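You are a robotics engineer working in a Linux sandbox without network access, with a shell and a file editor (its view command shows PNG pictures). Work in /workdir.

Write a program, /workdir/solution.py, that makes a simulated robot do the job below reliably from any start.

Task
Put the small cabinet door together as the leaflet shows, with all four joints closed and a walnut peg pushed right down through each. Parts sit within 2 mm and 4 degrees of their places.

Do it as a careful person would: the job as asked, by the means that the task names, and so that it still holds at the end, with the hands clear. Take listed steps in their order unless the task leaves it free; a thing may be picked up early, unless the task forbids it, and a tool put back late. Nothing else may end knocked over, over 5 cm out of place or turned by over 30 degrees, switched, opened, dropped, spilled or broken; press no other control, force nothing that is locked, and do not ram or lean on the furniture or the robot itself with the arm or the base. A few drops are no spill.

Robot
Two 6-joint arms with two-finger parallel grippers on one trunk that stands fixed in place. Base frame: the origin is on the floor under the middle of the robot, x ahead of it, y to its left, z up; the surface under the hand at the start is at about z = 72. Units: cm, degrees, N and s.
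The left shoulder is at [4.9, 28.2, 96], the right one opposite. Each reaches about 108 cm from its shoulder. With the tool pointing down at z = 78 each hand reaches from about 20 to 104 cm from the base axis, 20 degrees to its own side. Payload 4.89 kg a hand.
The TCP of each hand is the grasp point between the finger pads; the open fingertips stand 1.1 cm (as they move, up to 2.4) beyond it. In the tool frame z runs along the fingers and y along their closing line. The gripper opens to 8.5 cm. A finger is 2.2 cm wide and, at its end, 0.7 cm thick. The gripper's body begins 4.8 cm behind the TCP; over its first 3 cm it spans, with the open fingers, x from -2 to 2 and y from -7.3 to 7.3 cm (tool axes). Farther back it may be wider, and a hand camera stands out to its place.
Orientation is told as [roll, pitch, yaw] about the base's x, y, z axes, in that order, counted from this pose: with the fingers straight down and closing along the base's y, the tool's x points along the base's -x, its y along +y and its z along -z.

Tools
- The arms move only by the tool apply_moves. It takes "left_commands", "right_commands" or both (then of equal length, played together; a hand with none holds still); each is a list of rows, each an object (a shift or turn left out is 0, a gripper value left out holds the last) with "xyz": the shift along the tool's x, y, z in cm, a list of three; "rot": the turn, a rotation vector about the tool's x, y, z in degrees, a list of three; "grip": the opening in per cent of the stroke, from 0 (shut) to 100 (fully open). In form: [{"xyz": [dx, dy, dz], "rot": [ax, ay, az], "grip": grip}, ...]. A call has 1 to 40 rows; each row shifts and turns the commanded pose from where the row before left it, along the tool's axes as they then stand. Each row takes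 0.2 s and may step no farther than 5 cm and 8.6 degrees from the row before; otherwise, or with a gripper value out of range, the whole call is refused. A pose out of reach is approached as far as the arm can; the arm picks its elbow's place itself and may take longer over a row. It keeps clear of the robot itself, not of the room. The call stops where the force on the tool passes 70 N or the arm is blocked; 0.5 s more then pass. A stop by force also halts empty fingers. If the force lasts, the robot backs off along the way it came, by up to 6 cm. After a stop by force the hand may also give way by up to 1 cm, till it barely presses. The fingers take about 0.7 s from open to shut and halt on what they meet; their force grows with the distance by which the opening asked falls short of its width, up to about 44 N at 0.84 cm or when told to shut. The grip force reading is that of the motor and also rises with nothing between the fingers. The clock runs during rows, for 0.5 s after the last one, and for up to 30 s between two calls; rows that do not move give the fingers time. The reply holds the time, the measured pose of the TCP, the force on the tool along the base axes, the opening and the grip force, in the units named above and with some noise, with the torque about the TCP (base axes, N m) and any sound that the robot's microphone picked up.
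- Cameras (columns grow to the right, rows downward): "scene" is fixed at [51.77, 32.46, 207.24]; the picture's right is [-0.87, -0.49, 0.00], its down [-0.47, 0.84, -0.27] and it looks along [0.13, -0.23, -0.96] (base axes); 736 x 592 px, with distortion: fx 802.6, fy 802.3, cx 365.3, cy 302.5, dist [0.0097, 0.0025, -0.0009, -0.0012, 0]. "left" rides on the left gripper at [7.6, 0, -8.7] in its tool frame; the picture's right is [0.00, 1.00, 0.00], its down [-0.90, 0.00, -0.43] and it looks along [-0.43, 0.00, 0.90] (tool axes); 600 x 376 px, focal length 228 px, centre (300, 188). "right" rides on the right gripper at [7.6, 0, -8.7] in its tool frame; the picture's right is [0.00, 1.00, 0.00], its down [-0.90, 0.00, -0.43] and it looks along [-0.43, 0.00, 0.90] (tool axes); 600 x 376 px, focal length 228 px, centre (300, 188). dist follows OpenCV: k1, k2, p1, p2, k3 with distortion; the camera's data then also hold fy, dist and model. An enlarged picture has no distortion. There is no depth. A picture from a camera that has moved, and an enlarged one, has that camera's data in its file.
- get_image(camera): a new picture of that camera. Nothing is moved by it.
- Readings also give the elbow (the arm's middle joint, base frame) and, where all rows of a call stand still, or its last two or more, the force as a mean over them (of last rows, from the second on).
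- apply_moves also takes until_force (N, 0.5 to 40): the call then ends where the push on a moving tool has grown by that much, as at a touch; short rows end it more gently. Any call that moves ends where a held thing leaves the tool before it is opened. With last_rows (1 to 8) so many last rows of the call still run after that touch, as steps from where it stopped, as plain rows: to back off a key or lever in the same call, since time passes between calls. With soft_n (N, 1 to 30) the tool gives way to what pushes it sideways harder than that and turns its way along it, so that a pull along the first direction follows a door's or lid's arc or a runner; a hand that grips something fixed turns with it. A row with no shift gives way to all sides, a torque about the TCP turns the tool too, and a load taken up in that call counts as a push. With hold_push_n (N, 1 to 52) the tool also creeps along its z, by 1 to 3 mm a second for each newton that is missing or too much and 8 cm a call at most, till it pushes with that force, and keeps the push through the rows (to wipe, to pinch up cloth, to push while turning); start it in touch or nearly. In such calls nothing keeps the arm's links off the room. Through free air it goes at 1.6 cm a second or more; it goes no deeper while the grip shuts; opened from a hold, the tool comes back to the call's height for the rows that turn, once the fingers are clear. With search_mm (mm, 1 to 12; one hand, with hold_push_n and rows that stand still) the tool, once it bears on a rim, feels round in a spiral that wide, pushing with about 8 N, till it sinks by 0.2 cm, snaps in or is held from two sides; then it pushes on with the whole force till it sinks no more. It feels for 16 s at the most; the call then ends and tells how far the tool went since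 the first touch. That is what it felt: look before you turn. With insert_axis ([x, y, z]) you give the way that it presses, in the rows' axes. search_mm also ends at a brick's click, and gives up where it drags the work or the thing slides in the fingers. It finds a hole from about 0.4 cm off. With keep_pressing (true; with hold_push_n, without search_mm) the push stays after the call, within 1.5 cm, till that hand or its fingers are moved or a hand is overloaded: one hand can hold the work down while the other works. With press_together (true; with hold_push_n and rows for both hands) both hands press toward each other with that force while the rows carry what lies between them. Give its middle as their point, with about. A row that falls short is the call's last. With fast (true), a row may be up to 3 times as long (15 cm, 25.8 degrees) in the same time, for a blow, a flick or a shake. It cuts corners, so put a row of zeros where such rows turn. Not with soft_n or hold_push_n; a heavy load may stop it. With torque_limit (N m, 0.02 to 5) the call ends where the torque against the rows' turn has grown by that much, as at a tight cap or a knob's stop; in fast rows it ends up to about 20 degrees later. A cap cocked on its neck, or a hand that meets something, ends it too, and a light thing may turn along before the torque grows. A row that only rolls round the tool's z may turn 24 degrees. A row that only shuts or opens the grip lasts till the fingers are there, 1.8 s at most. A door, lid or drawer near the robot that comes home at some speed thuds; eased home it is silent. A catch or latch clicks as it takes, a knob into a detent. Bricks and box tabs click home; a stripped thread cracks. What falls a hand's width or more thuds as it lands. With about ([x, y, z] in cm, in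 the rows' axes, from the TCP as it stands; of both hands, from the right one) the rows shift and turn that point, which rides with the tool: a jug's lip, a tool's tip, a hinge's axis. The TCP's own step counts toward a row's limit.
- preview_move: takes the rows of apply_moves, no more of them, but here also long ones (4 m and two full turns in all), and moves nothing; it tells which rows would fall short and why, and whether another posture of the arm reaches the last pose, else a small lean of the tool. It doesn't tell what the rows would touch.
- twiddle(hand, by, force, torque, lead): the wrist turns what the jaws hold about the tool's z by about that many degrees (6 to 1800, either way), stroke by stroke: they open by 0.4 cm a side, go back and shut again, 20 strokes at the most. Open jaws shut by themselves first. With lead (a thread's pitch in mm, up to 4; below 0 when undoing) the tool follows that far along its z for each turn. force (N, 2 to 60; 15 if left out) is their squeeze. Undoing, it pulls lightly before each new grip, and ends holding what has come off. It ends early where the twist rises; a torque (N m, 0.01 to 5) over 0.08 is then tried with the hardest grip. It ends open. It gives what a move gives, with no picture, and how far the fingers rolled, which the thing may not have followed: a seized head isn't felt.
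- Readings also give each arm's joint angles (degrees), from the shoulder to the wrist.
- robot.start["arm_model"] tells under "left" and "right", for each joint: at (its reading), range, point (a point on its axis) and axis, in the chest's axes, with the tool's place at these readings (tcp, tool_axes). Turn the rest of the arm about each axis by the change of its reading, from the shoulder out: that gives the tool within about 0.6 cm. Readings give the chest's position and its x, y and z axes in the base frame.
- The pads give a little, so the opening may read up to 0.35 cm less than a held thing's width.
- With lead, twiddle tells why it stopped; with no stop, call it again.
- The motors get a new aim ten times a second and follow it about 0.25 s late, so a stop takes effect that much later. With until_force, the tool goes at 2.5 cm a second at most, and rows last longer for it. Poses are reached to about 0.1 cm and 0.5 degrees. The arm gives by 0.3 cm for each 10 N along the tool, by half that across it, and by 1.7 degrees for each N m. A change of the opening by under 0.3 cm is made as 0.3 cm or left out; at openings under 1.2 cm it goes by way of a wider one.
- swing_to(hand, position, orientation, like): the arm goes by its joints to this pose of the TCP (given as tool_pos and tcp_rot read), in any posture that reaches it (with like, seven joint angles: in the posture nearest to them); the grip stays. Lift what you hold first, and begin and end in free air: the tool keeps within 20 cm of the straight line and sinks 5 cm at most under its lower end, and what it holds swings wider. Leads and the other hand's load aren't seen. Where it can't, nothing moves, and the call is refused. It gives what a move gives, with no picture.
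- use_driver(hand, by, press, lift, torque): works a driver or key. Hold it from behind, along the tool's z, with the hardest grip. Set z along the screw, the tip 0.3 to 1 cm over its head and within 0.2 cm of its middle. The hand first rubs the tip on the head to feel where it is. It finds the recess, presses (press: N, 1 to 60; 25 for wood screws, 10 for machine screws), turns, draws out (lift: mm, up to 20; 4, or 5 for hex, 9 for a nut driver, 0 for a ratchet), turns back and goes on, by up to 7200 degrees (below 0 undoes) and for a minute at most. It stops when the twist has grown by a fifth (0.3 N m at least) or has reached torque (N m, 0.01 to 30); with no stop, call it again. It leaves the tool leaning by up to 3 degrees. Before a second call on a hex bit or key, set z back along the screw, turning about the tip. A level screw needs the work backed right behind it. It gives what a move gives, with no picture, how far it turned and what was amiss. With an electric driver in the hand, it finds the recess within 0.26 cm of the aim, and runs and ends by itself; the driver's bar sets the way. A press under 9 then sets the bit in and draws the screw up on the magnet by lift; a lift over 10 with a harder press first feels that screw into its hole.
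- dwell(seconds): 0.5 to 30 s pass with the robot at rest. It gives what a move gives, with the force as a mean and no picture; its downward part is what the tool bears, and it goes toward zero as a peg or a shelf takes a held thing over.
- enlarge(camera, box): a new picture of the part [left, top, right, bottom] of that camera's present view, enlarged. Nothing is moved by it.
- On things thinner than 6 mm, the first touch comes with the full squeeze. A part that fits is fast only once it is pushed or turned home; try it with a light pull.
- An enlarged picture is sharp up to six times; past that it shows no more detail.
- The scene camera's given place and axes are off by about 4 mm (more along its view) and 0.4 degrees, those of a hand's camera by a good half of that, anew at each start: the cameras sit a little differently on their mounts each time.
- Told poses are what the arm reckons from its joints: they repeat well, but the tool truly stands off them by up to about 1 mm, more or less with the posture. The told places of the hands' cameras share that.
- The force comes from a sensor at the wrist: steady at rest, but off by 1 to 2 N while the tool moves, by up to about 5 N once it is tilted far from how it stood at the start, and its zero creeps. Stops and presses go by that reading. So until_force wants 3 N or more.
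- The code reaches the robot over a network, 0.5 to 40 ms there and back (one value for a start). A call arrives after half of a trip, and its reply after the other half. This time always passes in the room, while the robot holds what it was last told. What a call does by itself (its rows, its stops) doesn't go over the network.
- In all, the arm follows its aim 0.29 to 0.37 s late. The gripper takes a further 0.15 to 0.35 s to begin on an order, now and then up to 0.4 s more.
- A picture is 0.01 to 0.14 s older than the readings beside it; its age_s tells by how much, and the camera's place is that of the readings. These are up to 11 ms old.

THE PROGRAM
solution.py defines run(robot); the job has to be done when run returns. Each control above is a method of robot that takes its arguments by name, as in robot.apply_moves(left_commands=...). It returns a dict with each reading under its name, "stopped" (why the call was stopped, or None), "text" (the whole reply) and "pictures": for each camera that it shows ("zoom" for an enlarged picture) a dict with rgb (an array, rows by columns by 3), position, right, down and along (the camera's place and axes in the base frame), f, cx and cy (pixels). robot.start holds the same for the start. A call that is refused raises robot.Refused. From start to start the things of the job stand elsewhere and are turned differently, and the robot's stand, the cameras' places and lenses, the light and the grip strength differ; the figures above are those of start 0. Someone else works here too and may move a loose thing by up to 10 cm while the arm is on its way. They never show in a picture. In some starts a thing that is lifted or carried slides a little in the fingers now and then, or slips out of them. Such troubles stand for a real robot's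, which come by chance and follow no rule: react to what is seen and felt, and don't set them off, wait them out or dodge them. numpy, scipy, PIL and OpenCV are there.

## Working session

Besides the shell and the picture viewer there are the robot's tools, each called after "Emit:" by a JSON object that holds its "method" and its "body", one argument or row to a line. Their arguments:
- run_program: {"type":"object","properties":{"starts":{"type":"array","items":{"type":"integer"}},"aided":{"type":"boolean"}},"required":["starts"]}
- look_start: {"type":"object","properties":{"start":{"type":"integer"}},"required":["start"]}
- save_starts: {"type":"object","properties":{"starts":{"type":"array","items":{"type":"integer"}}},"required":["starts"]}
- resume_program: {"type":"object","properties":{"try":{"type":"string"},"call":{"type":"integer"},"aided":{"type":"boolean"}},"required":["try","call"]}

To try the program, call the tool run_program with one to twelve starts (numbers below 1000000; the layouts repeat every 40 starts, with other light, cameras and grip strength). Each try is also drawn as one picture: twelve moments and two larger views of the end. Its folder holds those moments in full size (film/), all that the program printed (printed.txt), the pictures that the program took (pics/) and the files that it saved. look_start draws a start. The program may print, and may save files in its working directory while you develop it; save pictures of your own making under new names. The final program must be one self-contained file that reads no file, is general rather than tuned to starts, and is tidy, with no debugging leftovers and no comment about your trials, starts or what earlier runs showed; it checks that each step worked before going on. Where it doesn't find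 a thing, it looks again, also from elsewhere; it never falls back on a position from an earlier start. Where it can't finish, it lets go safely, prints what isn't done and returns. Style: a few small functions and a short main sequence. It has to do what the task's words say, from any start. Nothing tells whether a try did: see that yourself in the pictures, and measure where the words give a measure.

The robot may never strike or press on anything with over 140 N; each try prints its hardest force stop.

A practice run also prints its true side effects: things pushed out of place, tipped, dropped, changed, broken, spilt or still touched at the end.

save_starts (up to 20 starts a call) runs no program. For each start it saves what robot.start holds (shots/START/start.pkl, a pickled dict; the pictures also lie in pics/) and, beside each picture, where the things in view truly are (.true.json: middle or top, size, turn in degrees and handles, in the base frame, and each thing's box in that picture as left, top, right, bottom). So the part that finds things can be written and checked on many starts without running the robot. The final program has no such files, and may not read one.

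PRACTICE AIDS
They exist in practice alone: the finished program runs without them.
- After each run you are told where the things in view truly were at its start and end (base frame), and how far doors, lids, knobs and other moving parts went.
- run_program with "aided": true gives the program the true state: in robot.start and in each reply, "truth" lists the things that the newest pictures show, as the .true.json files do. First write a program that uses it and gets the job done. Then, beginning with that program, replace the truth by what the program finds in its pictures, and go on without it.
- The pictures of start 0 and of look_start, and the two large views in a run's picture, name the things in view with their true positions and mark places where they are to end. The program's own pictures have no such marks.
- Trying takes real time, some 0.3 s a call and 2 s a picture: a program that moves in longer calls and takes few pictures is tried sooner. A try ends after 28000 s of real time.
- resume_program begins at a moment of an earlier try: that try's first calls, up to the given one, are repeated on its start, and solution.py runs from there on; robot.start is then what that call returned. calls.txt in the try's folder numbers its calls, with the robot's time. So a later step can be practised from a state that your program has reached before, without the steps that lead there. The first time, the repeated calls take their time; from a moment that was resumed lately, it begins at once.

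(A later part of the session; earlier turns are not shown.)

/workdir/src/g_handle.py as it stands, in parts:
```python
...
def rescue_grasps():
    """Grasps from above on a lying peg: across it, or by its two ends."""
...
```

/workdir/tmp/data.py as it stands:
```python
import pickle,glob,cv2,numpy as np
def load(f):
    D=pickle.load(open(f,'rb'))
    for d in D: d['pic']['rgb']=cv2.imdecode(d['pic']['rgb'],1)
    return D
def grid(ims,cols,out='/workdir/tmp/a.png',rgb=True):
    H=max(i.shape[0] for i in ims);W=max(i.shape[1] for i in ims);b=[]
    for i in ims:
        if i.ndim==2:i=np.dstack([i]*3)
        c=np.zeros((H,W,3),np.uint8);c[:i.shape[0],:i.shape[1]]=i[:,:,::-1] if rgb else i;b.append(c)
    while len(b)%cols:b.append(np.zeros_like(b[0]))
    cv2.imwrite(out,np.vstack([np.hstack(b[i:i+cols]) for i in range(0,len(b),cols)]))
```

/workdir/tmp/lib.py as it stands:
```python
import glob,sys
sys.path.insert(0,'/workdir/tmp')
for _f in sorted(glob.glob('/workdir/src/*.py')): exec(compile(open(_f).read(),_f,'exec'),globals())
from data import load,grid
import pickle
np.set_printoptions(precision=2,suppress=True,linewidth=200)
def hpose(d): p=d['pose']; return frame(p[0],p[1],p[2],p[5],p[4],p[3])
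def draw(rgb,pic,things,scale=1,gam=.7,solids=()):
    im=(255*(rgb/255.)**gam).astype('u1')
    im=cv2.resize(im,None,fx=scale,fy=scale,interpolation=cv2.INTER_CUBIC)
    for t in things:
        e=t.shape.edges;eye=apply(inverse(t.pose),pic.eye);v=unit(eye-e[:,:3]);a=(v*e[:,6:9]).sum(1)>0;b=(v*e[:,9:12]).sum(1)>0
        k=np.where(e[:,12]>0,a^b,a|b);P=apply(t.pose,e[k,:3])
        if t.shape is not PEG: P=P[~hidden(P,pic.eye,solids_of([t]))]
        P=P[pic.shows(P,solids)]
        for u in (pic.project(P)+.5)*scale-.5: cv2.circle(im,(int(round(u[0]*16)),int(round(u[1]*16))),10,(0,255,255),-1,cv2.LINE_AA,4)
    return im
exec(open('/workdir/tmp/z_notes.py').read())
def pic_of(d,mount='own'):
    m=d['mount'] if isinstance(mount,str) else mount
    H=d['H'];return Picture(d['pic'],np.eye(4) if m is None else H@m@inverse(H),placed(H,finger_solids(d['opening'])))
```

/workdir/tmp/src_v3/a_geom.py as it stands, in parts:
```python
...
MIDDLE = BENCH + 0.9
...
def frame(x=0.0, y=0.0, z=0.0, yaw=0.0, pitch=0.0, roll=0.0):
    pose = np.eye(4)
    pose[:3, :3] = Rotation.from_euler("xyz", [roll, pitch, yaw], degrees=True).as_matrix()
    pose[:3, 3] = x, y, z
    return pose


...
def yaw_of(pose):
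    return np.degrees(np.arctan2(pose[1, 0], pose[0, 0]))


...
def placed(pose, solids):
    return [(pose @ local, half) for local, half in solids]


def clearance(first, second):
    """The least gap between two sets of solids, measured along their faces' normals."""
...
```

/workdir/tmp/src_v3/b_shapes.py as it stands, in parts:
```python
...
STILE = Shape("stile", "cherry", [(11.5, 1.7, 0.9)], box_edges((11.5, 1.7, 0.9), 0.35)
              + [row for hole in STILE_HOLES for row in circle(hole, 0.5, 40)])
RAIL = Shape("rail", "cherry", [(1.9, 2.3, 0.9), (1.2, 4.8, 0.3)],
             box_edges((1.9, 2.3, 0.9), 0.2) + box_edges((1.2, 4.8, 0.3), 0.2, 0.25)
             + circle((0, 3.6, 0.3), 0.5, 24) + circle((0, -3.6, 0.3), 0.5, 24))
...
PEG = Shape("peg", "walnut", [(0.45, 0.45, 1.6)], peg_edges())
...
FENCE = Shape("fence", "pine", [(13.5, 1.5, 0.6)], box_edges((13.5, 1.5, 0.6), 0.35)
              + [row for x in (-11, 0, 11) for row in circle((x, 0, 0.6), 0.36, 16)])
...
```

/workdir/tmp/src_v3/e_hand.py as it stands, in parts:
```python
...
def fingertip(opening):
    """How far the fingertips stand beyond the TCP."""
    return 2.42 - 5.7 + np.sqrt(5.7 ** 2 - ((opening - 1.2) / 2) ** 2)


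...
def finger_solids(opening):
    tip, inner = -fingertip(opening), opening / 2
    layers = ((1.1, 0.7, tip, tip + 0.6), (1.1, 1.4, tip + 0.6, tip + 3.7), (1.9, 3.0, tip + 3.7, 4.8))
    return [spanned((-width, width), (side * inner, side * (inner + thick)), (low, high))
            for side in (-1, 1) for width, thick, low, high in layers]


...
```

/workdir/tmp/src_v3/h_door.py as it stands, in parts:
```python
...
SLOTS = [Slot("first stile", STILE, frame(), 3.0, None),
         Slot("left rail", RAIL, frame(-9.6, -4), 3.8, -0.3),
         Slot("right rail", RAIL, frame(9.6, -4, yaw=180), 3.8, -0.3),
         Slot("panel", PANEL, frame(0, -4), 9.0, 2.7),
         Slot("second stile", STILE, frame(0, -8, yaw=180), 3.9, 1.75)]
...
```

```bash
cd /workdir; export OMP_NUM_THREADS=1; cat > tmp/t34.py <<'EOF'
from lib import *
O=frame(z=MIDDLE)
walls=placed(O,STILE.solids)+placed(O@SLOTS[2].pose,RAIL.solids)+placed(O@SLOTS[4].pose,STILE.solids)+placed(frame(0,3.2,72.6),FENCE.solids)
def general(thetas,grid,plays,depths):
    G=[]
    # peg along x; hand yaw theta; offsets along the hand's x
    for th,off,play,depth in itertools.product(thetas,grid,plays,depths):
        t=np.radians(th);pts=np.array([(a,b) for a in np.linspace(-1.35,1.35,28) for b in(-.475,.475)]+[(a,b) for a in(-1.6,1.6) for b in(-.315,0,.315)])
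        loc=pts@frame(yaw=th)[:2,:2];k=abs(loc[:,0]-off)<1.2
        if abs(th)<45:
            if abs(off)>1.6*np.cos(t)+.01: continue
        elif abs(off)+1.6*abs(np.cos(t))>.85+ (0.25 if abs(th)!=90 else 0): continue
        lo,hi=loc[k,1].min(),loc[k,1].max()
        for side in (0,) if play<1 else (0,-(play-.6)/2,(play-.6)/2):
            G.append((frame(z=depth,yaw=th)@frame(off,(lo+hi)/2+side,fingertip(hi-lo+play)),hi-lo+play))
    return G
def cover(G,poses,margin):
    ok=[]
    for p in poses: ok.append(any(clearance(placed(p@g,finger_solids(o)[:2]+finger_solids(o)[3:5]),walls)>margin for g,o in G))
    return np.array(ok)
r=np.random.default_rng(0);P=[]
while len(P)<150:
    p=frame(r.uniform(11.9,15),r.uniform(-2.5,1.3),72.475,r.uniform(0,180))
    if clearance(placed(p@frame(pitch=90),PEG.solids),walls)>0: P.append(p)
old=[(frame(pitch=-90)@g.pose,g.opening) for g in rescue_grasps() if g.cost<99]
old=[(frame(z=.2)@g,o) for g,o in old]
print('old',[cover(old,P,m).mean() for m in(.16,.05)])
for name,G in (('skew',general([0,-15,15,-30,30,90,78,-78,66,-66],[0,.4,-.4,.8,-.8,1.2,-1.2,1.6,-1.6],[.6],[-.22])),
               ('skew40',general([0,-13,13,-26,26,-39,39,90,78,-78,66,-66],[0,.4,-.4,.8,-.8,1.2,-1.2,1.6,-1.6],[.5],[-.22]))):
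    c=[cover(G,P,m) for m in(.16,.05,-.1)];print(name,len(G),[x.mean() for x in c])
for p,k in zip(P,c[1]):
    if not k: print(p[:2,3],round(yaw_of(p)))
EOF
python3 tmp/t34.py
```

```text
old [np.float64(0.8133333333333334), np.float64(0.8466666666666667)]
skew 54 [np.float64(0.8466666666666667), np.float64(0.8866666666666667), np.float64(0.9266666666666666)]
skew40 68 [np.float64(0.88), np.float64(0.9266666666666666), np.float64(0.9333333333333333)]
[13.01 -0.33] 58
[12.79 -0.27] 100
[13.02 -0.91] 97
[12.43 -0.31] 96
[13.51 -0.74] 52
[13.04 -0.31] 101
[13.02 -0.31] 95
[12.47 -1.38] 103
[13.06 -0.7 ] 39
[13.07  0.19] 42
[12.88 -1.07] 89
```

```bash
cd /workdir; ls; wc -l src/*.py; cat src/a_geom.py src/b_shapes.py src/c_vision.py
```

```text
pics
runs
shots
solution.py
src
start0
tmp
   96 src/a_geom.py
   82 src/b_shapes.py
  140 src/c_vision.py
  140 src/d_find.py
  128 src/e_hand.py
  227 src/f_bench.py
  283 src/g_handle.py
  211 src/h_door.py
   61 src/i_pegs.py
   60 src/j_main.py
 1428 total
"""Dry-fit the key cabinet door against the bench fence: stile, rails, panel, stile, pegs.

Poses are 4 x 4 matrices in cm. A hand's frame has x away from its camera, y along the
closing line and z up the fingers. The door's frame is that of its first stile: x along
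the stile and y toward the fence, so the groove faces -y. A rail's groove faces its +x.
A solid is a box, given as (pose, half sizes).
"""
import collections
import contextlib
import functools
import itertools

import cv2
import numpy as np
from scipy.ndimage import gaussian_filter1d
from scipy.optimize import least_squares
from scipy.spatial.transform import Rotation

BENCH = 72.0
MIDDLE = BENCH + 0.9
PATIENCE = 8            # setbacks at one stage of the job before it is given up
CORNERS = np.array(list(itertools.product((-1, 1), repeat=3)))


class Setback(Exception):
    """A step did not work out; the hands are freed and the bench is looked over anew."""


# ---------------------------------------------------------------- geometry

def frame(x=0.0, y=0.0, z=0.0, yaw=0.0, pitch=0.0, roll=0.0):
    pose = np.eye(4)
    pose[:3, :3] = Rotation.from_euler("xyz", [roll, pitch, yaw], degrees=True).as_matrix()
    pose[:3, 3] = x, y, z
    return pose


def inverse(pose):
    return np.linalg.inv(pose)


def apply(pose, points):
    return np.asarray(points, float) @ pose[:3, :3].T + pose[:3, 3]


def unit(vectors):
    return vectors / (np.linalg.norm(vectors, axis=-1, keepdims=True) + 1e-12)


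def wrap(angle, period=360):
    return (angle + period / 2) % period - period / 2


def yaw_of(pose):
    return np.degrees(np.arctan2(pose[1, 0], pose[0, 0]))


def apart(a, b):
    return np.hypot(*(a[:2, 3] - b[:2, 3]))


def offset(pose, origin):
    """x, y and yaw of the pose as seen from the origin."""
    local = inverse(origin) @ pose
    return np.array([local[0, 3], local[1, 3], yaw_of(local)])


def placed(pose, solids):
    return [(pose @ local, half) for local, half in solids]


def clearance(first, second):
    """The least gap between two sets of solids, measured along their faces' normals."""
    if not first or not second:
        return np.inf
    (a, half_a), (b, half_b) = (map(np.array, zip(*solids)) for solids in (first, second))
    turn = a[:, None, :3, :3].swapaxes(2, 3) @ b[None, :, :3, :3]
    shift = np.einsum("aji,abj->abi", a[:, :3, :3], b[None, :, :3, 3] - a[:, None, :3, 3])
    gap_a = abs(shift) - half_a[:, None] - np.einsum("abik,bk->abi", abs(turn), half_b)
    gap_b = abs(np.einsum("abik,abi->abk", turn, shift)) - half_b - np.einsum("abik,ai->abk", abs(turn), half_a)
    return np.maximum(gap_a, gap_b).max(2).min()


def hidden(points, eye, solids):
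    """Which of the points have one of the solids between themselves and the eye."""
    out = np.zeros(len(points), bool)
    for pose, half in solids:
        to_box = inverse(pose)
        start = apply(to_box, points)
        ray = apply(to_box, eye) - start + 1e-9
        near, far = (0.02 - half - start) / ray, (half - 0.02 - start) / ray
        enter, leave = np.minimum(near, far).max(1), np.maximum(near, far).min(1)
        out |= (enter < leave) & (leave > 0) & (enter < 1)
    return out


# ---------------------------------------------------------------- shapes
# An edge sample is a row: point, tangent, the normals of its two faces, and a flag
# that is set where the edge shows only as an outline.

def line(a, b, first, second, spacing, outline=0):
    a, b = np.array(a, float), np.array(b, float)
    count = max(2, int(np.linalg.norm(b - a) / spacing))
    return [[*(a + (b - a) * (i + 0.5) / count), *unit(b - a), *first, *second, outline]
            for i in range(count)]


def box_edges(half, spacing, trim=0.0, top_only=False):
    rows, axes = [], np.eye(3)
    for along, u, v in ((0, 1, 2), (1, 0, 2), (2, 0, 1)):
        for su, sv in itertools.product((-1, 1), repeat=2):
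            if (along == 2 and trim) or (top_only and sv < 0):
                continue
            middle = su * half[u] * axes[u] + sv * half[v] * axes[v]
            reach = (half[along] - trim) * axes[along]
            rows += line(middle - reach, middle + reach, su * axes[u], sv * axes[v], spacing)
    return rows


def circle(centre, radius, count, first=(0, 1), second=(0, 1), outline=0):
    """The normals of the two faces are given as (outward, upward)."""
    rows = []
    for angle in np.arange(count) * 2 * np.pi / count:
        out, up = np.array([np.cos(angle), np.sin(angle), 0]), np.array([0, 0, 1.0])
        rows.append([*(centre + radius * out), *np.cross(up, out),
                     *(first[0] * out + first[1] * up), *(second[0] * out + second[1] * up), outline])
    return rows


def peg_edges():
    rows = []
    for end in (-1, 1):
        bevel = (0.84, 0.54 * end)
        rows += circle((0, 0, 1.6 * end), 0.315, 24, (0, end), bevel)
        rows += circle((0, 0, 1.35 * end), 0.475, 36, (1, 0), bevel, 1)
    for angle in np.arange(36) * 10.0:
        out, first, second = (frame(yaw=angle + d)[:3, 0] for d in (0, -5, 5))
        rows += line(0.475 * out - (0, 0, 1.3), 0.475 * out + (0, 0, 1.3), first, second, 0.13, 1)
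    return rows


class Shape:
    def __init__(self, name, material, halves, edges, centre=np.eye(4)):
        self.name, self.material, self.edges = name, material, np.array(edges, float)
        self.solids = [(centre, np.array(half, float)) for half in halves]
        self.half = np.max(halves, 0)


PEG_RADIUS = 0.475
STILE_HOLES = np.array([(-9.6, -0.4, 0.9), (9.6, -0.4, 0.9)])
BLOCK_HOLES = np.array([(x, 0, 0.9) for x in (-6, -2, 2, 6)])
STILE = Shape("stile", "cherry", [(11.5, 1.7, 0.9)], box_edges((11.5, 1.7, 0.9), 0.35)
              + [row for hole in STILE_HOLES for row in circle(hole, 0.5, 40)])
RAIL = Shape("rail", "cherry", [(1.9, 2.3, 0.9), (1.2, 4.8, 0.3)],
             box_edges((1.9, 2.3, 0.9), 0.2) + box_edges((1.2, 4.8, 0.3), 0.2, 0.25)
             + circle((0, 3.6, 0.3), 0.5, 24) + circle((0, -3.6, 0.3), 0.5, 24))
PANEL = Shape("panel", "pine", [(8.25, 2.9, 0.19), (6.85, 1.5, 0.9)],
              box_edges((8.25, 2.9, 0.19), 0.25, 0.4) + box_edges((6.85, 1.5, 0.9), 0.6, 0.1, True))
PEG = Shape("peg", "walnut", [(0.45, 0.45, 1.6)], peg_edges())
BLOCK = Shape("peg block", "pine", [(8.25, 2.25, 0.9)], box_edges((8.25, 2.25, 0.9), 0.35)
              + [row for hole in BLOCK_HOLES for row in circle(hole, 0.55, 24)])
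FENCE = Shape("fence", "pine", [(13.5, 1.5, 0.6)], box_edges((13.5, 1.5, 0.6), 0.35)
              + [row for x in (-11, 0, 11) for row in circle((x, 0, 0.6), 0.36, 16)])
UP = (0, 0, 1)
LEAFLET = Shape("leaflet", "paper", [(21, 16.4, 8)], line((-21, 0, 0), (21, 0, 0), UP, UP, 0.5)
                + [row for x in (-21, 21) for row in line((x, 0, 0), (x, 19.3, 26.5), UP, UP, 0.5)],
                frame(roll=54) @ frame(0, 16.4, -8))


class Thing:
    def __init__(self, shape, pose):
        self.shape, self.pose = shape, pose


def solids_of(things, *leave_out):
    return [solid for thing in things if thing not in leave_out for solid in placed(thing.pose, thing.shape.solids)]


# ---------------------------------------------------------------- pictures and edge fitting

def ramp(value, low, high):
    return np.clip((value - low) / (high - low), 0, 1)


class Picture:
    """A hand camera's picture as log brightness, redness and yellowness against the grey bench."""

    def __init__(self, data, correction, fingers):
        self.eye = apply(correction, data["position"])
        self.axes = np.array([data["right"], data["down"], data["along"]]) @ correction[:3, :3].T
        self.f, self.centre = data["f"], np.array([data["cx"], data["cy"]]) - 0.5
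        self.fingers = fingers
        log = np.log(cv2.GaussianBlur(np.asarray(data["rgb"], np.float32), (0, 0), 0.8) + 8)
        colour = np.dstack([log.mean(2), log[..., 0] - log[..., 1], log[..., 1] - log[..., 2]])
        light, red, yellow = np.moveaxis(colour, 2, 0)
        grey = (abs(red) < 0.13) & (abs(yellow - 0.05) < 0.16) & (light > np.log(50))
        self.colour = colour - (np.median(colour[grey], 0) if grey.any() else np.float32([4.6, 0, 0.05]))
        self.size = np.array(light.shape[::-1])

    def project(self, points):
        local = (points - self.eye) @ self.axes.T
        return self.f * local[..., :2] / np.maximum(local[..., 2:], 0.1) + self.centre

    def shows(self, points, solids=()):
        pixels = self.project(points)
        inside = ((pixels > 3) & (pixels < self.size - 4)).all(-1)
        inside[inside] = ~hidden(points[inside], self.eye, [*self.fingers, *solids])
        return inside

    def uncovered(self, solids):
        """A mask of the pixels that neither the fingers nor the solids cover."""
        mask = np.ones(self.size[::-1], np.float32)
        for pose, half in [*self.fingers, *solids]:
            corners = apply(pose, CORNERS * (half + 0.2))
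            if ((corners - self.eye) @ self.axes[2]).min() > 1:
                cv2.fillConvexPoly(mask, cv2.convexHull(np.int32(np.rint(self.project(corners)))), 0)
        return mask

    def at(self, points):
        return sample(self.colour, self.project(np.asarray(points)[None]))[0]


def sample(image, pixels, border=cv2.BORDER_REPLICATE):
    pixels = np.float32(pixels)
    return cv2.remap(image, pixels[..., 0], pixels[..., 1], cv2.INTER_LINEAR, borderMode=border)


def likeness(colour, material):
    """From 0 to 1, how well the colour suits the material."""
    light, red, yellow = np.moveaxis(colour, -1, 0)
    if material == "cherry":
        return ramp(red, 0.15, 0.27)
    if material == "pine":
        return ramp(yellow + red, 0.10, 0.22) * ramp(-red, -0.28, -0.20) * ramp(light, -0.6, -0.25)
    if material == "walnut":
        return ramp(red, 0.08, 0.2) * ramp(red - 0.7 * yellow, -0.02, 0.06)
    if material == "dark walnut":
        return likeness(colour, "walnut") * ramp(-light, -0.15, 0.15)
    if material == "dark walnut, not cherry":
        return likeness(colour, "dark walnut") * ramp(-red, -0.42, -0.35)
    return ramp(light * ramp(-abs(red) - abs(yellow), -0.25, -0.15), -0.3, 0.7)


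REACH_PX = 40
FLAT = np.array([1, 1, 0, 0, 0, 5.0])


def visible_edges(shape, pose, picture, solids):
    """The edge samples that the picture shows, and the direction across each in the picture."""
    point, tangent, first, second = (shape.edges[:, i:i + 3] for i in (0, 3, 6, 9))
    view = apply(inverse(pose), picture.eye) - point
    first, second = (view * first).sum(1) > 0, (view * second).sum(1) > 0
    keep = np.where(shape.edges[:, 12] > 0, first ^ second, first | second)
    itself = placed(pose, shape.solids) if len(shape.solids) > 1 else []
    keep[keep] = picture.shows(apply(pose, point[keep]), [*solids, *itself])
    along = unit(picture.project(apply(pose, point + 1e-3 * tangent)) - picture.project(apply(pose, point)))
    return point[keep], along[keep, ::-1] * (1, -1)


def edge_profiles(shape, pose, picture, solids):
    """For each visible edge sample: its pixel shift per pose change, and the contrast across it."""
    point, across = visible_edges(shape, pose, picture, solids)
    if not len(point):
        return np.zeros((0, 6)), np.zeros((0, 2 * REACH_PX + 1))
    pixel = picture.project(apply(pose, point))
    moves = [*np.eye(3), *(np.cross(axis, point) * np.pi / 180 for axis in np.eye(3))]
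    slopes = [((picture.project(apply(pose, point + 1e-3 * move)) - pixel) * across).sum(1) * 1e3 for move in moves]
    path = pixel[:, None] + across[:, None] * np.arange(-REACH_PX, REACH_PX + 1)[:, None]
    colour = sum(sample(picture.colour, path + across[:, None, ::-1] * (step, -step)) for step in (-1.5, 0, 1.5)) / 3
    return np.stack(slopes, 1), np.linalg.norm(np.gradient(colour, axis=1) * (1, 2, 1.2), axis=2)


def best_shift(slopes, contrast, spread):
    """The pose change within the spread that lays most samples on edges, by shrinking random search."""
    random, rows = np.random.default_rng(0), np.arange(len(slopes))
    strength, best = contrast / (contrast + 0.05), np.zeros(6)
    typical = np.sqrt(np.mean((slopes * spread) ** 2) * 6)
    for scale in (1, 0.45, 0.2, 0.08):
        blurred = gaussian_filter1d(strength, max(0.5, typical * scale / 4), axis=1)
        tries = best + np.vstack([np.zeros(6), random.normal(size=(600, 6)) * spread * scale])
        index = np.clip(np.rint(tries @ slopes.T).astype(int) + REACH_PX, 0, 2 * REACH_PX)
        score = blurred[rows, index].mean(1) - 0.001 * ((tries / (spread + 1e-9)) ** 2).sum(1)
        best = tries[score.argmax()]
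    return best


def nearest_edges(contrast):
    """Subpixel offset and strength of the edge that lies at each sample."""
    rows, near = np.arange(len(contrast)), np.arange(-3, 4)
    peak = (contrast[:, REACH_PX + near] * np.exp(-near ** 2 / 12)).argmax(1) - 3
    left, top, right = (contrast[rows, REACH_PX + peak + i] for i in (-1, 0, 1))
    shift = peak + np.clip((right - left) / np.maximum(2 * (2 * top - left - right), 1e-6), -1, 1)
    return shift, ramp(top, 0.01, 0.04) * (top >= 0.9 * np.maximum(left, right))


def fit(shape, pose, pictures, spread, solids=()):
    """Lay the shape's edges on the pictures' edges; spread is the doubt in x, y, z and the turns about them.

    Returns the pose and the share of visible samples that have found an edge.
    """
    spread, total = np.array(spread, float), np.zeros(6)
    for stage in range(7):
        slopes, contrast = map(np.concatenate, zip(*(edge_profiles(shape, pose, p, solids) for p in pictures)))
        if len(slopes) < 20:
            return pose, 0.0
        if stage < 2:
            change = best_shift(slopes, contrast, spread * (1, 0.3)[stage])
        else:
            shift, strength = nearest_edges(contrast)
            weight = strength / (1 + (shift / (1.5 if stage < 4 else 0.8)) ** 2) ** 2 / 4
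            scaled = slopes * spread
            change = spread * np.linalg.solve(scaled.T @ (scaled * weight[:, None]) + np.eye(6),
                                              scaled.T @ (weight * shift) - total / (spread + 1e-9))
        total += change
        pose = pose @ frame(*change[:3], *change[:2:-1])
    return pose, float(np.mean(strength * (abs(shift) < 1.3)))
```

```bash
cd /workdir; cat src/d_find.py src/e_hand.py
```

```text
# ---------------------------------------------------------------- finding things

CELL = 0.25
GRID = np.stack(np.meshgrid(np.arange(30, 125, CELL), np.arange(-65, 72, CELL), indexing="ij"), -1)
BESIDE_HOLE = [(-1.3, 0, 0), (-1, 0, 0), (1, 0, 0), (1.3, 0, 0)]


def plan_view(pictures, material, height, solids):
    """The material's likeness over the bench at that height, as all pictures together show it."""
    points = np.float32(np.dstack([GRID, np.full(GRID.shape[:2], height)]))
    total, weights = 0, 1e-6
    for picture in pictures:
        pixels = picture.project(points)
        weight = sample(picture.uncovered(solids), pixels, cv2.BORDER_CONSTANT)
        weight = weight * picture.f ** 2 / ((points - picture.eye) ** 2).sum(2)
        total = total + weight * sample(likeness(picture.colour, material), pixels)
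        weights = weights + weight
    return np.float32(total / weights)


def stencil(halves, yaw, front_only):
    """A kernel that gives the mean over an outline of rectangles less the mean over a rim around it."""
    reach = int(np.hypot(*np.max(halves, 0)[:2]) / CELL) + 6
    local = np.mgrid[-reach:reach + 1, -reach:reach + 1].transpose(1, 2, 0) * CELL @ frame(yaw=yaw)[:2, :2]
    beyond = np.min([(abs(local) - half[:2]).max(2) for half in halves], 0)
    inside = ramp(-beyond, -CELL / 2, CELL / 2)
    rim = ramp(beyond, 0.2, 0.45) * (beyond < 1.1)
    if front_only:
        rim *= local[..., 1] < 0
    return np.float32(inside / inside.sum() - rim / rim.sum())


def best_match(view, halves, yaws, allowed, front_only=False):
    """Score, x, y and yaw of the allowed place where the outline suits the plan view best."""
    matches = []
    for yaw in yaws:
        score = cv2.filter2D(view, -1, stencil(halves, yaw, front_only), borderType=cv2.BORDER_CONSTANT) * allowed
        cell = np.unravel_index(score.argmax(), score.shape)
        matches.append((score[cell], *GRID[cell], yaw))
    return max(matches)


def region(origin, x_range, y_range):
    """The cells within a rectangle that is given in the origin's frame."""
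    x, y = np.moveaxis((GRID - origin[:2, 3]) @ origin[:2, :2], 2, 0)
    return (x > x_range[0]) & (x < x_range[1]) & (y > y_range[0]) & (y < y_range[1])


def darkness(pose, spots, around, pictures, solids):
    """How much darker the spots look than the points around each of them; 0 where none is seen."""
    values = []
    for picture, spot in itertools.product(pictures, spots):
        points = apply(pose, np.vstack([spot, np.add(spot, around)]))
        if picture.shows(points, solids).all():
            light = picture.at(points)[:, 0]
            values.append(np.median(light[1:]) - light[0])
    return np.mean(values) if values else 0.0


def find_fence(pictures):
    height = BENCH + FENCE.half[2]
    score, x, y, yaw = best_match(plan_view(pictures, "pine", height, []), [FENCE.half], range(-180, 0, 3),
                                  np.linalg.norm(GRID, axis=2) < 105)
    pose, support = fit(FENCE, frame(x, y, height, yaw), pictures, 0.4 * FLAT)
    note('fence', score, support)
    return Thing(FENCE, pose) if score > 0.5 else None


def find_leaflet(pictures, fence):
    """The leaflet, by the white margin at its foot."""
    yaws = yaw_of(fence.pose) + np.arange(-30, 31, 2)
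    score, x, y, yaw = best_match(plan_view(pictures, "paper", BENCH, []), [(21, 0.6)], yaws,
                                  region(fence.pose, (-30, 30), (3, 25)), front_only=True)
    pose, support = fit(LEAFLET, frame(x, y, BENCH, yaw) @ frame(y=-0.6), pictures, (1, 0.4, 0, 0, 0, 1))
    note('leaflet', score, support)
    return Thing(LEAFLET, pose) if support > 0.25 else None


def find_part(shape, pictures, known, allowed):
    """The best-seen part of that shape apart from the known things; a panel's match may be the peg block."""
    solids = solids_of(known)
    score, x, y, yaw = best_match(plan_view(pictures, shape.material, MIDDLE, solids),
                                  [half for _, half in shape.solids], range(0, 180, 3), allowed)
    pose, support = fit(shape, frame(x, y, MIDDLE, yaw), pictures, 0.4 * FLAT, solids)
    if shape is PANEL and darkness(frame(x, y, MIDDLE, yaw), BLOCK_HOLES, BESIDE_HOLE, pictures, solids) > 0.2:
        shape = BLOCK
    if shape is STILE:
        pose = max((pose, pose @ frame(yaw=180)),
                   key=lambda p: darkness(p, STILE_HOLES - (0, 0.15, 0), BESIDE_HOLE, pictures, solids))
    pose, support = fit(shape, pose, pictures, 0.3 * FLAT, solids)
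    note(shape.name, score, support)
    return Thing(shape, pose) if score > 0.55 and support > 0.35 else None


def ground(known):
    """Cell by cell, the height above the bench of the things' tops, and of the middle of a peg in one of their holes."""
    tops, holes = np.zeros((2, *GRID.shape[:2]))
    for thing in known:
        if thing.shape not in (PEG, LEAFLET):
            x, y, _ = thing.shape.solids[0][1]
            tops[region(thing.pose, (-x, x), (-y, y))] = 2 * thing.shape.half[2]
        for x, y, _ in {BLOCK: BLOCK_HOLES, STILE: STILE_HOLES}.get(thing.shape, ()):
            holes[region(thing.pose, (x - 0.4, x + 0.4), (y - 0.4, y + 0.4))] = 2.4 if thing.shape is BLOCK else 1.9
    return tops, holes


def find_peg(pictures, known, allowed):
    """The best-seen peg apart from the known things: standing or lying, on the bench or on them, or in a hole."""
    tops, holes = ground(known)
    matches = []
    for level, material, hiding in ((0, "dark walnut", ("walnut", "cherry", "paper")),
                                    (1.8, "dark walnut, not cherry", ("walnut",))):
        solids = solids_of(thing for thing in known if thing.shape.material in hiding)
        low, middle, high = (plan_view(pictures, material, BENCH + level + h, solids) for h in (0.55, 1.6, 2.7))
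        cells = allowed & ((tops > 0) == (level > 0))
        matches += [(*best_match(np.minimum(middle if level else low, high), [(0.3, 0.3)], [0], cells), 0, tops + 1.6),
                    (*best_match(low * (1 - high), [(1.5, 0.35)], range(0, 180, 12), cells), -90, tops + PEG_RADIUS)]
    matches += [(*best_match(np.minimum(low, middle), [(0.3, 0.3)], [0], holes > 0), 0, holes)]
    found = []
    for score, x, y, yaw, pitch, heights in matches:
        pose = frame(x, y, BENCH + heights[(GRID == (x, y)).all(2)][0], yaw, pitch)
        pose, support = fit(PEG, pose, pictures, 0.15 * peg_freedom(pose), solids_of(known))
        found.append((score * support ** 2, pose))
        note('peg', score, support)
    score, pose = max(found, key=lambda pair: pair[0])
    return Thing(PEG, pose) if score > 0.16 else None


def upright(pose):
    return abs(pose[2, 2]) > 0.7


def lying_peg(x, y, yaw):
    return frame(x, y, BENCH + PEG_RADIUS, yaw, -90)


def peg_freedom(pose):
    return np.array((1, 1, 0, 0, 0, 0) if upright(pose) else (0, 1, 1, 30, 0, 0))


# ---------------------------------------------------------------- the hands

WIDE = 8.5
RELEASE = 0.6           # how much wider the fingers open to let go
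TOOL_AXES = np.array([-1, 1, -1])
CAMERA = np.array([-7.6, 0, 8.7])
CAMERA_AXES = np.array([(0, 1, 0), (0.9026, 0, 0.4305), (0.4305, 0, -0.9026)])


def fingertip(opening):
    """How far the fingertips stand beyond the TCP."""
    return 2.42 - 5.7 + np.sqrt(5.7 ** 2 - ((opening - 1.2) / 2) ** 2)


def spanned(*spans):
    low, high = np.array(spans, float).T
    pose = np.eye(4)
    pose[:3, 3] = (low + high) / 2
    return pose, abs(high - low) / 2


def finger_solids(opening):
    tip, inner = -fingertip(opening), opening / 2
    layers = ((1.1, 0.7, tip, tip + 0.6), (1.1, 1.4, tip + 0.6, tip + 3.7), (1.9, 3.0, tip + 3.7, 4.8))
    return [spanned((-width, width), (side * inner, side * (inner + thick)), (low, high))
            for side in (-1, 1) for width, thick, low, high in layers]


BODY = [spanned((-2, 2), (-7.3, 7.3), (4.8, 8.5)), spanned((-3.8, 5.5), (-3.8, 3.8), (8.5, 13)),
        spanned((-9.5, -3.8), (-1.6, 1.6), (8.6, 11.9)), spanned((-4.5, 4.5), (-4.5, 4.5), (13, 19))]


class Hand:
    def __init__(self, robot, side):
        self.robot, self.side, self.sign = robot, side, 1 if side == "left" else -1
        self.shoulder = np.array([6, 42 * self.sign, 96])
        self.rest = frame(42, 38 * self.sign, 100)
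        self.mount = None           # the correction of the camera's told place, once it is known
        self.load = None            # what it holds, posed in the hand's frame
        self.pickup = None          # where the load was taken from
        self.read(robot.start)

    def read(self, reply):
        self.pose = frame(*reply[self.side + "_tool_pos"], *reply[self.side + "_tcp_rot"][::-1])
        self.opening = min(reply[self.side + "_opening"], WIDE)
        self.force = np.array(reply[self.side + "_ft_force"])

    def arm(self, pose):
        """The arm's heading, the last joint's angle, and the places of the wrist's two ends."""
        hub = apply(pose, (0, 0, 24.2))
        x, y, _ = hub - self.shoulder
        heading = np.arctan2(y, x) + self.sign * np.arcsin(13.4 / max(np.hypot(x, y), 13.4))
        across = np.array([-np.sin(heading), np.cos(heading), 0])
        ahead = unit(np.cross(across, pose[:3, 2]))
        roll = np.arctan2(-ahead @ pose[:3, 1], ahead @ pose[:3, 0])
        return np.degrees(heading), np.degrees(roll), hub, hub - 10 * ahead + 13.4 * self.sign * across

    def reaches(self, pose, stretch=80.3, roll_limit=167):
        _, roll, hub, wrist = self.arm(pose)
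        return (25 < np.linalg.norm(wrist - self.shoulder) < stretch and abs(roll) < roll_limit
                and self.sign * hub[1] > -28)

    def solids(self, pose, opening):
        wrist = [spanned(*zip(joint - 6.5, joint + 6.5)) for joint in self.arm(pose)[2:]]
        return placed(pose, finger_solids(opening) + BODY) + wrist

    def between(self, start, end, step):
        """Poses along the straight way, turning the way round that the last joint allows."""
        ends = []
        for pose in (start, end):
            heading, roll = self.arm(pose)[:2]
            angles = Rotation.from_matrix(pose[:3, :3]).as_euler("xyz", degrees=True)[::-1]
            angles[0] = heading + roll + wrap(angles[0] - heading - roll)
            ends.append(np.r_[pose[:3, 3], angles])
        way = ends[1] - ends[0]
        count = int(max(np.linalg.norm(way[:3]) / step, np.linalg.norm(way[3:]) / 7)) + 1
        return [frame(*values) for values in np.linspace(*ends, count + 1)[1:]]

    def move(self, *waypoints, step=4.0, **options):
        """Go through the waypoints, halting at each. Returns whether something stopped the hand."""
        poses = [self.pose]
        for waypoint in waypoints:
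            poses += self.between(poses[-1], waypoint, step) + [waypoint] * 2
        steps = [inverse(a) @ b for a, b in zip(poses, poses[1:])]
        rows = [{"xyz": (TOOL_AXES * s[:3, 3]).round(5).tolist(),
                 "rot": (TOOL_AXES * Rotation.from_matrix(s[:3, :3]).as_rotvec(degrees=True)).round(5).tolist()}
                for s in steps]
        return any(self.send(rows[first:first + 40], **options) for first in range(0, len(rows), 40))

    def send(self, rows, **options):
        reply = self.robot.apply_moves(**{self.side + "_commands": rows}, **options)
        self.read(reply)
        note_reply(self, reply)
        if self.load and ("left the tool" in str(reply["stopped"]) or self.opening < 2 * self.load.shape.half[:2].min() - 0.45):
            name, self.load = self.load.shape.name, None
            raise Setback("the %s slipped out of the fingers" % name)
        return bool(reply["stopped"])

    def grip(self, opening):
        if abs(opening - self.opening) > 0.15:
            self.send([{"grip": 100 * min(opening / WIDE, 1)}])

    def squeeze(self, width):
        """Close gently on a thing of that width. A stop halts the fingers as well, so they are told once more."""
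        rows = [{"grip": 100 * opening / WIDE} for opening in (width + 0.4, width - 0.15) if opening > 1.2]
        if self.send(rows + [{"grip": 0}]):
            self.send([{"grip": 0}])

    def pixels(self, pose, points):
        local = (apply(inverse(pose), points) - CAMERA) @ CAMERA_AXES.T
        return 228 * local[:, :2] / np.maximum(local[:, 2:], 1) + (300, 188)

    def picture(self, points=None):
        """An enlarged picture of the points, or of the whole field before the fingers."""
        box = np.array([90, 0, 510, 263])
        if points is not None:
            pixels = self.pixels(self.pose, points)
            low, high = pixels.min(0), pixels.max(0)
            size = np.array([600, 376]) * np.clip(((high - low) / (600, 376)).max(), 0.2, 1)
            corner = np.clip((low + high - size) / 2, 0, (600, 376) - size)
            box = np.r_[corner, corner + size]
        data = self.robot.enlarge(camera=self.side, box=[int(v) for v in box])["pictures"]["zoom"]
        correction = np.eye(4) if self.mount is None else self.pose @ self.mount @ inverse(self.pose)
        picture = Picture(data, correction, placed(self.pose, finger_solids(self.opening)))
        note_picture(self, data, picture)
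        return picture
```

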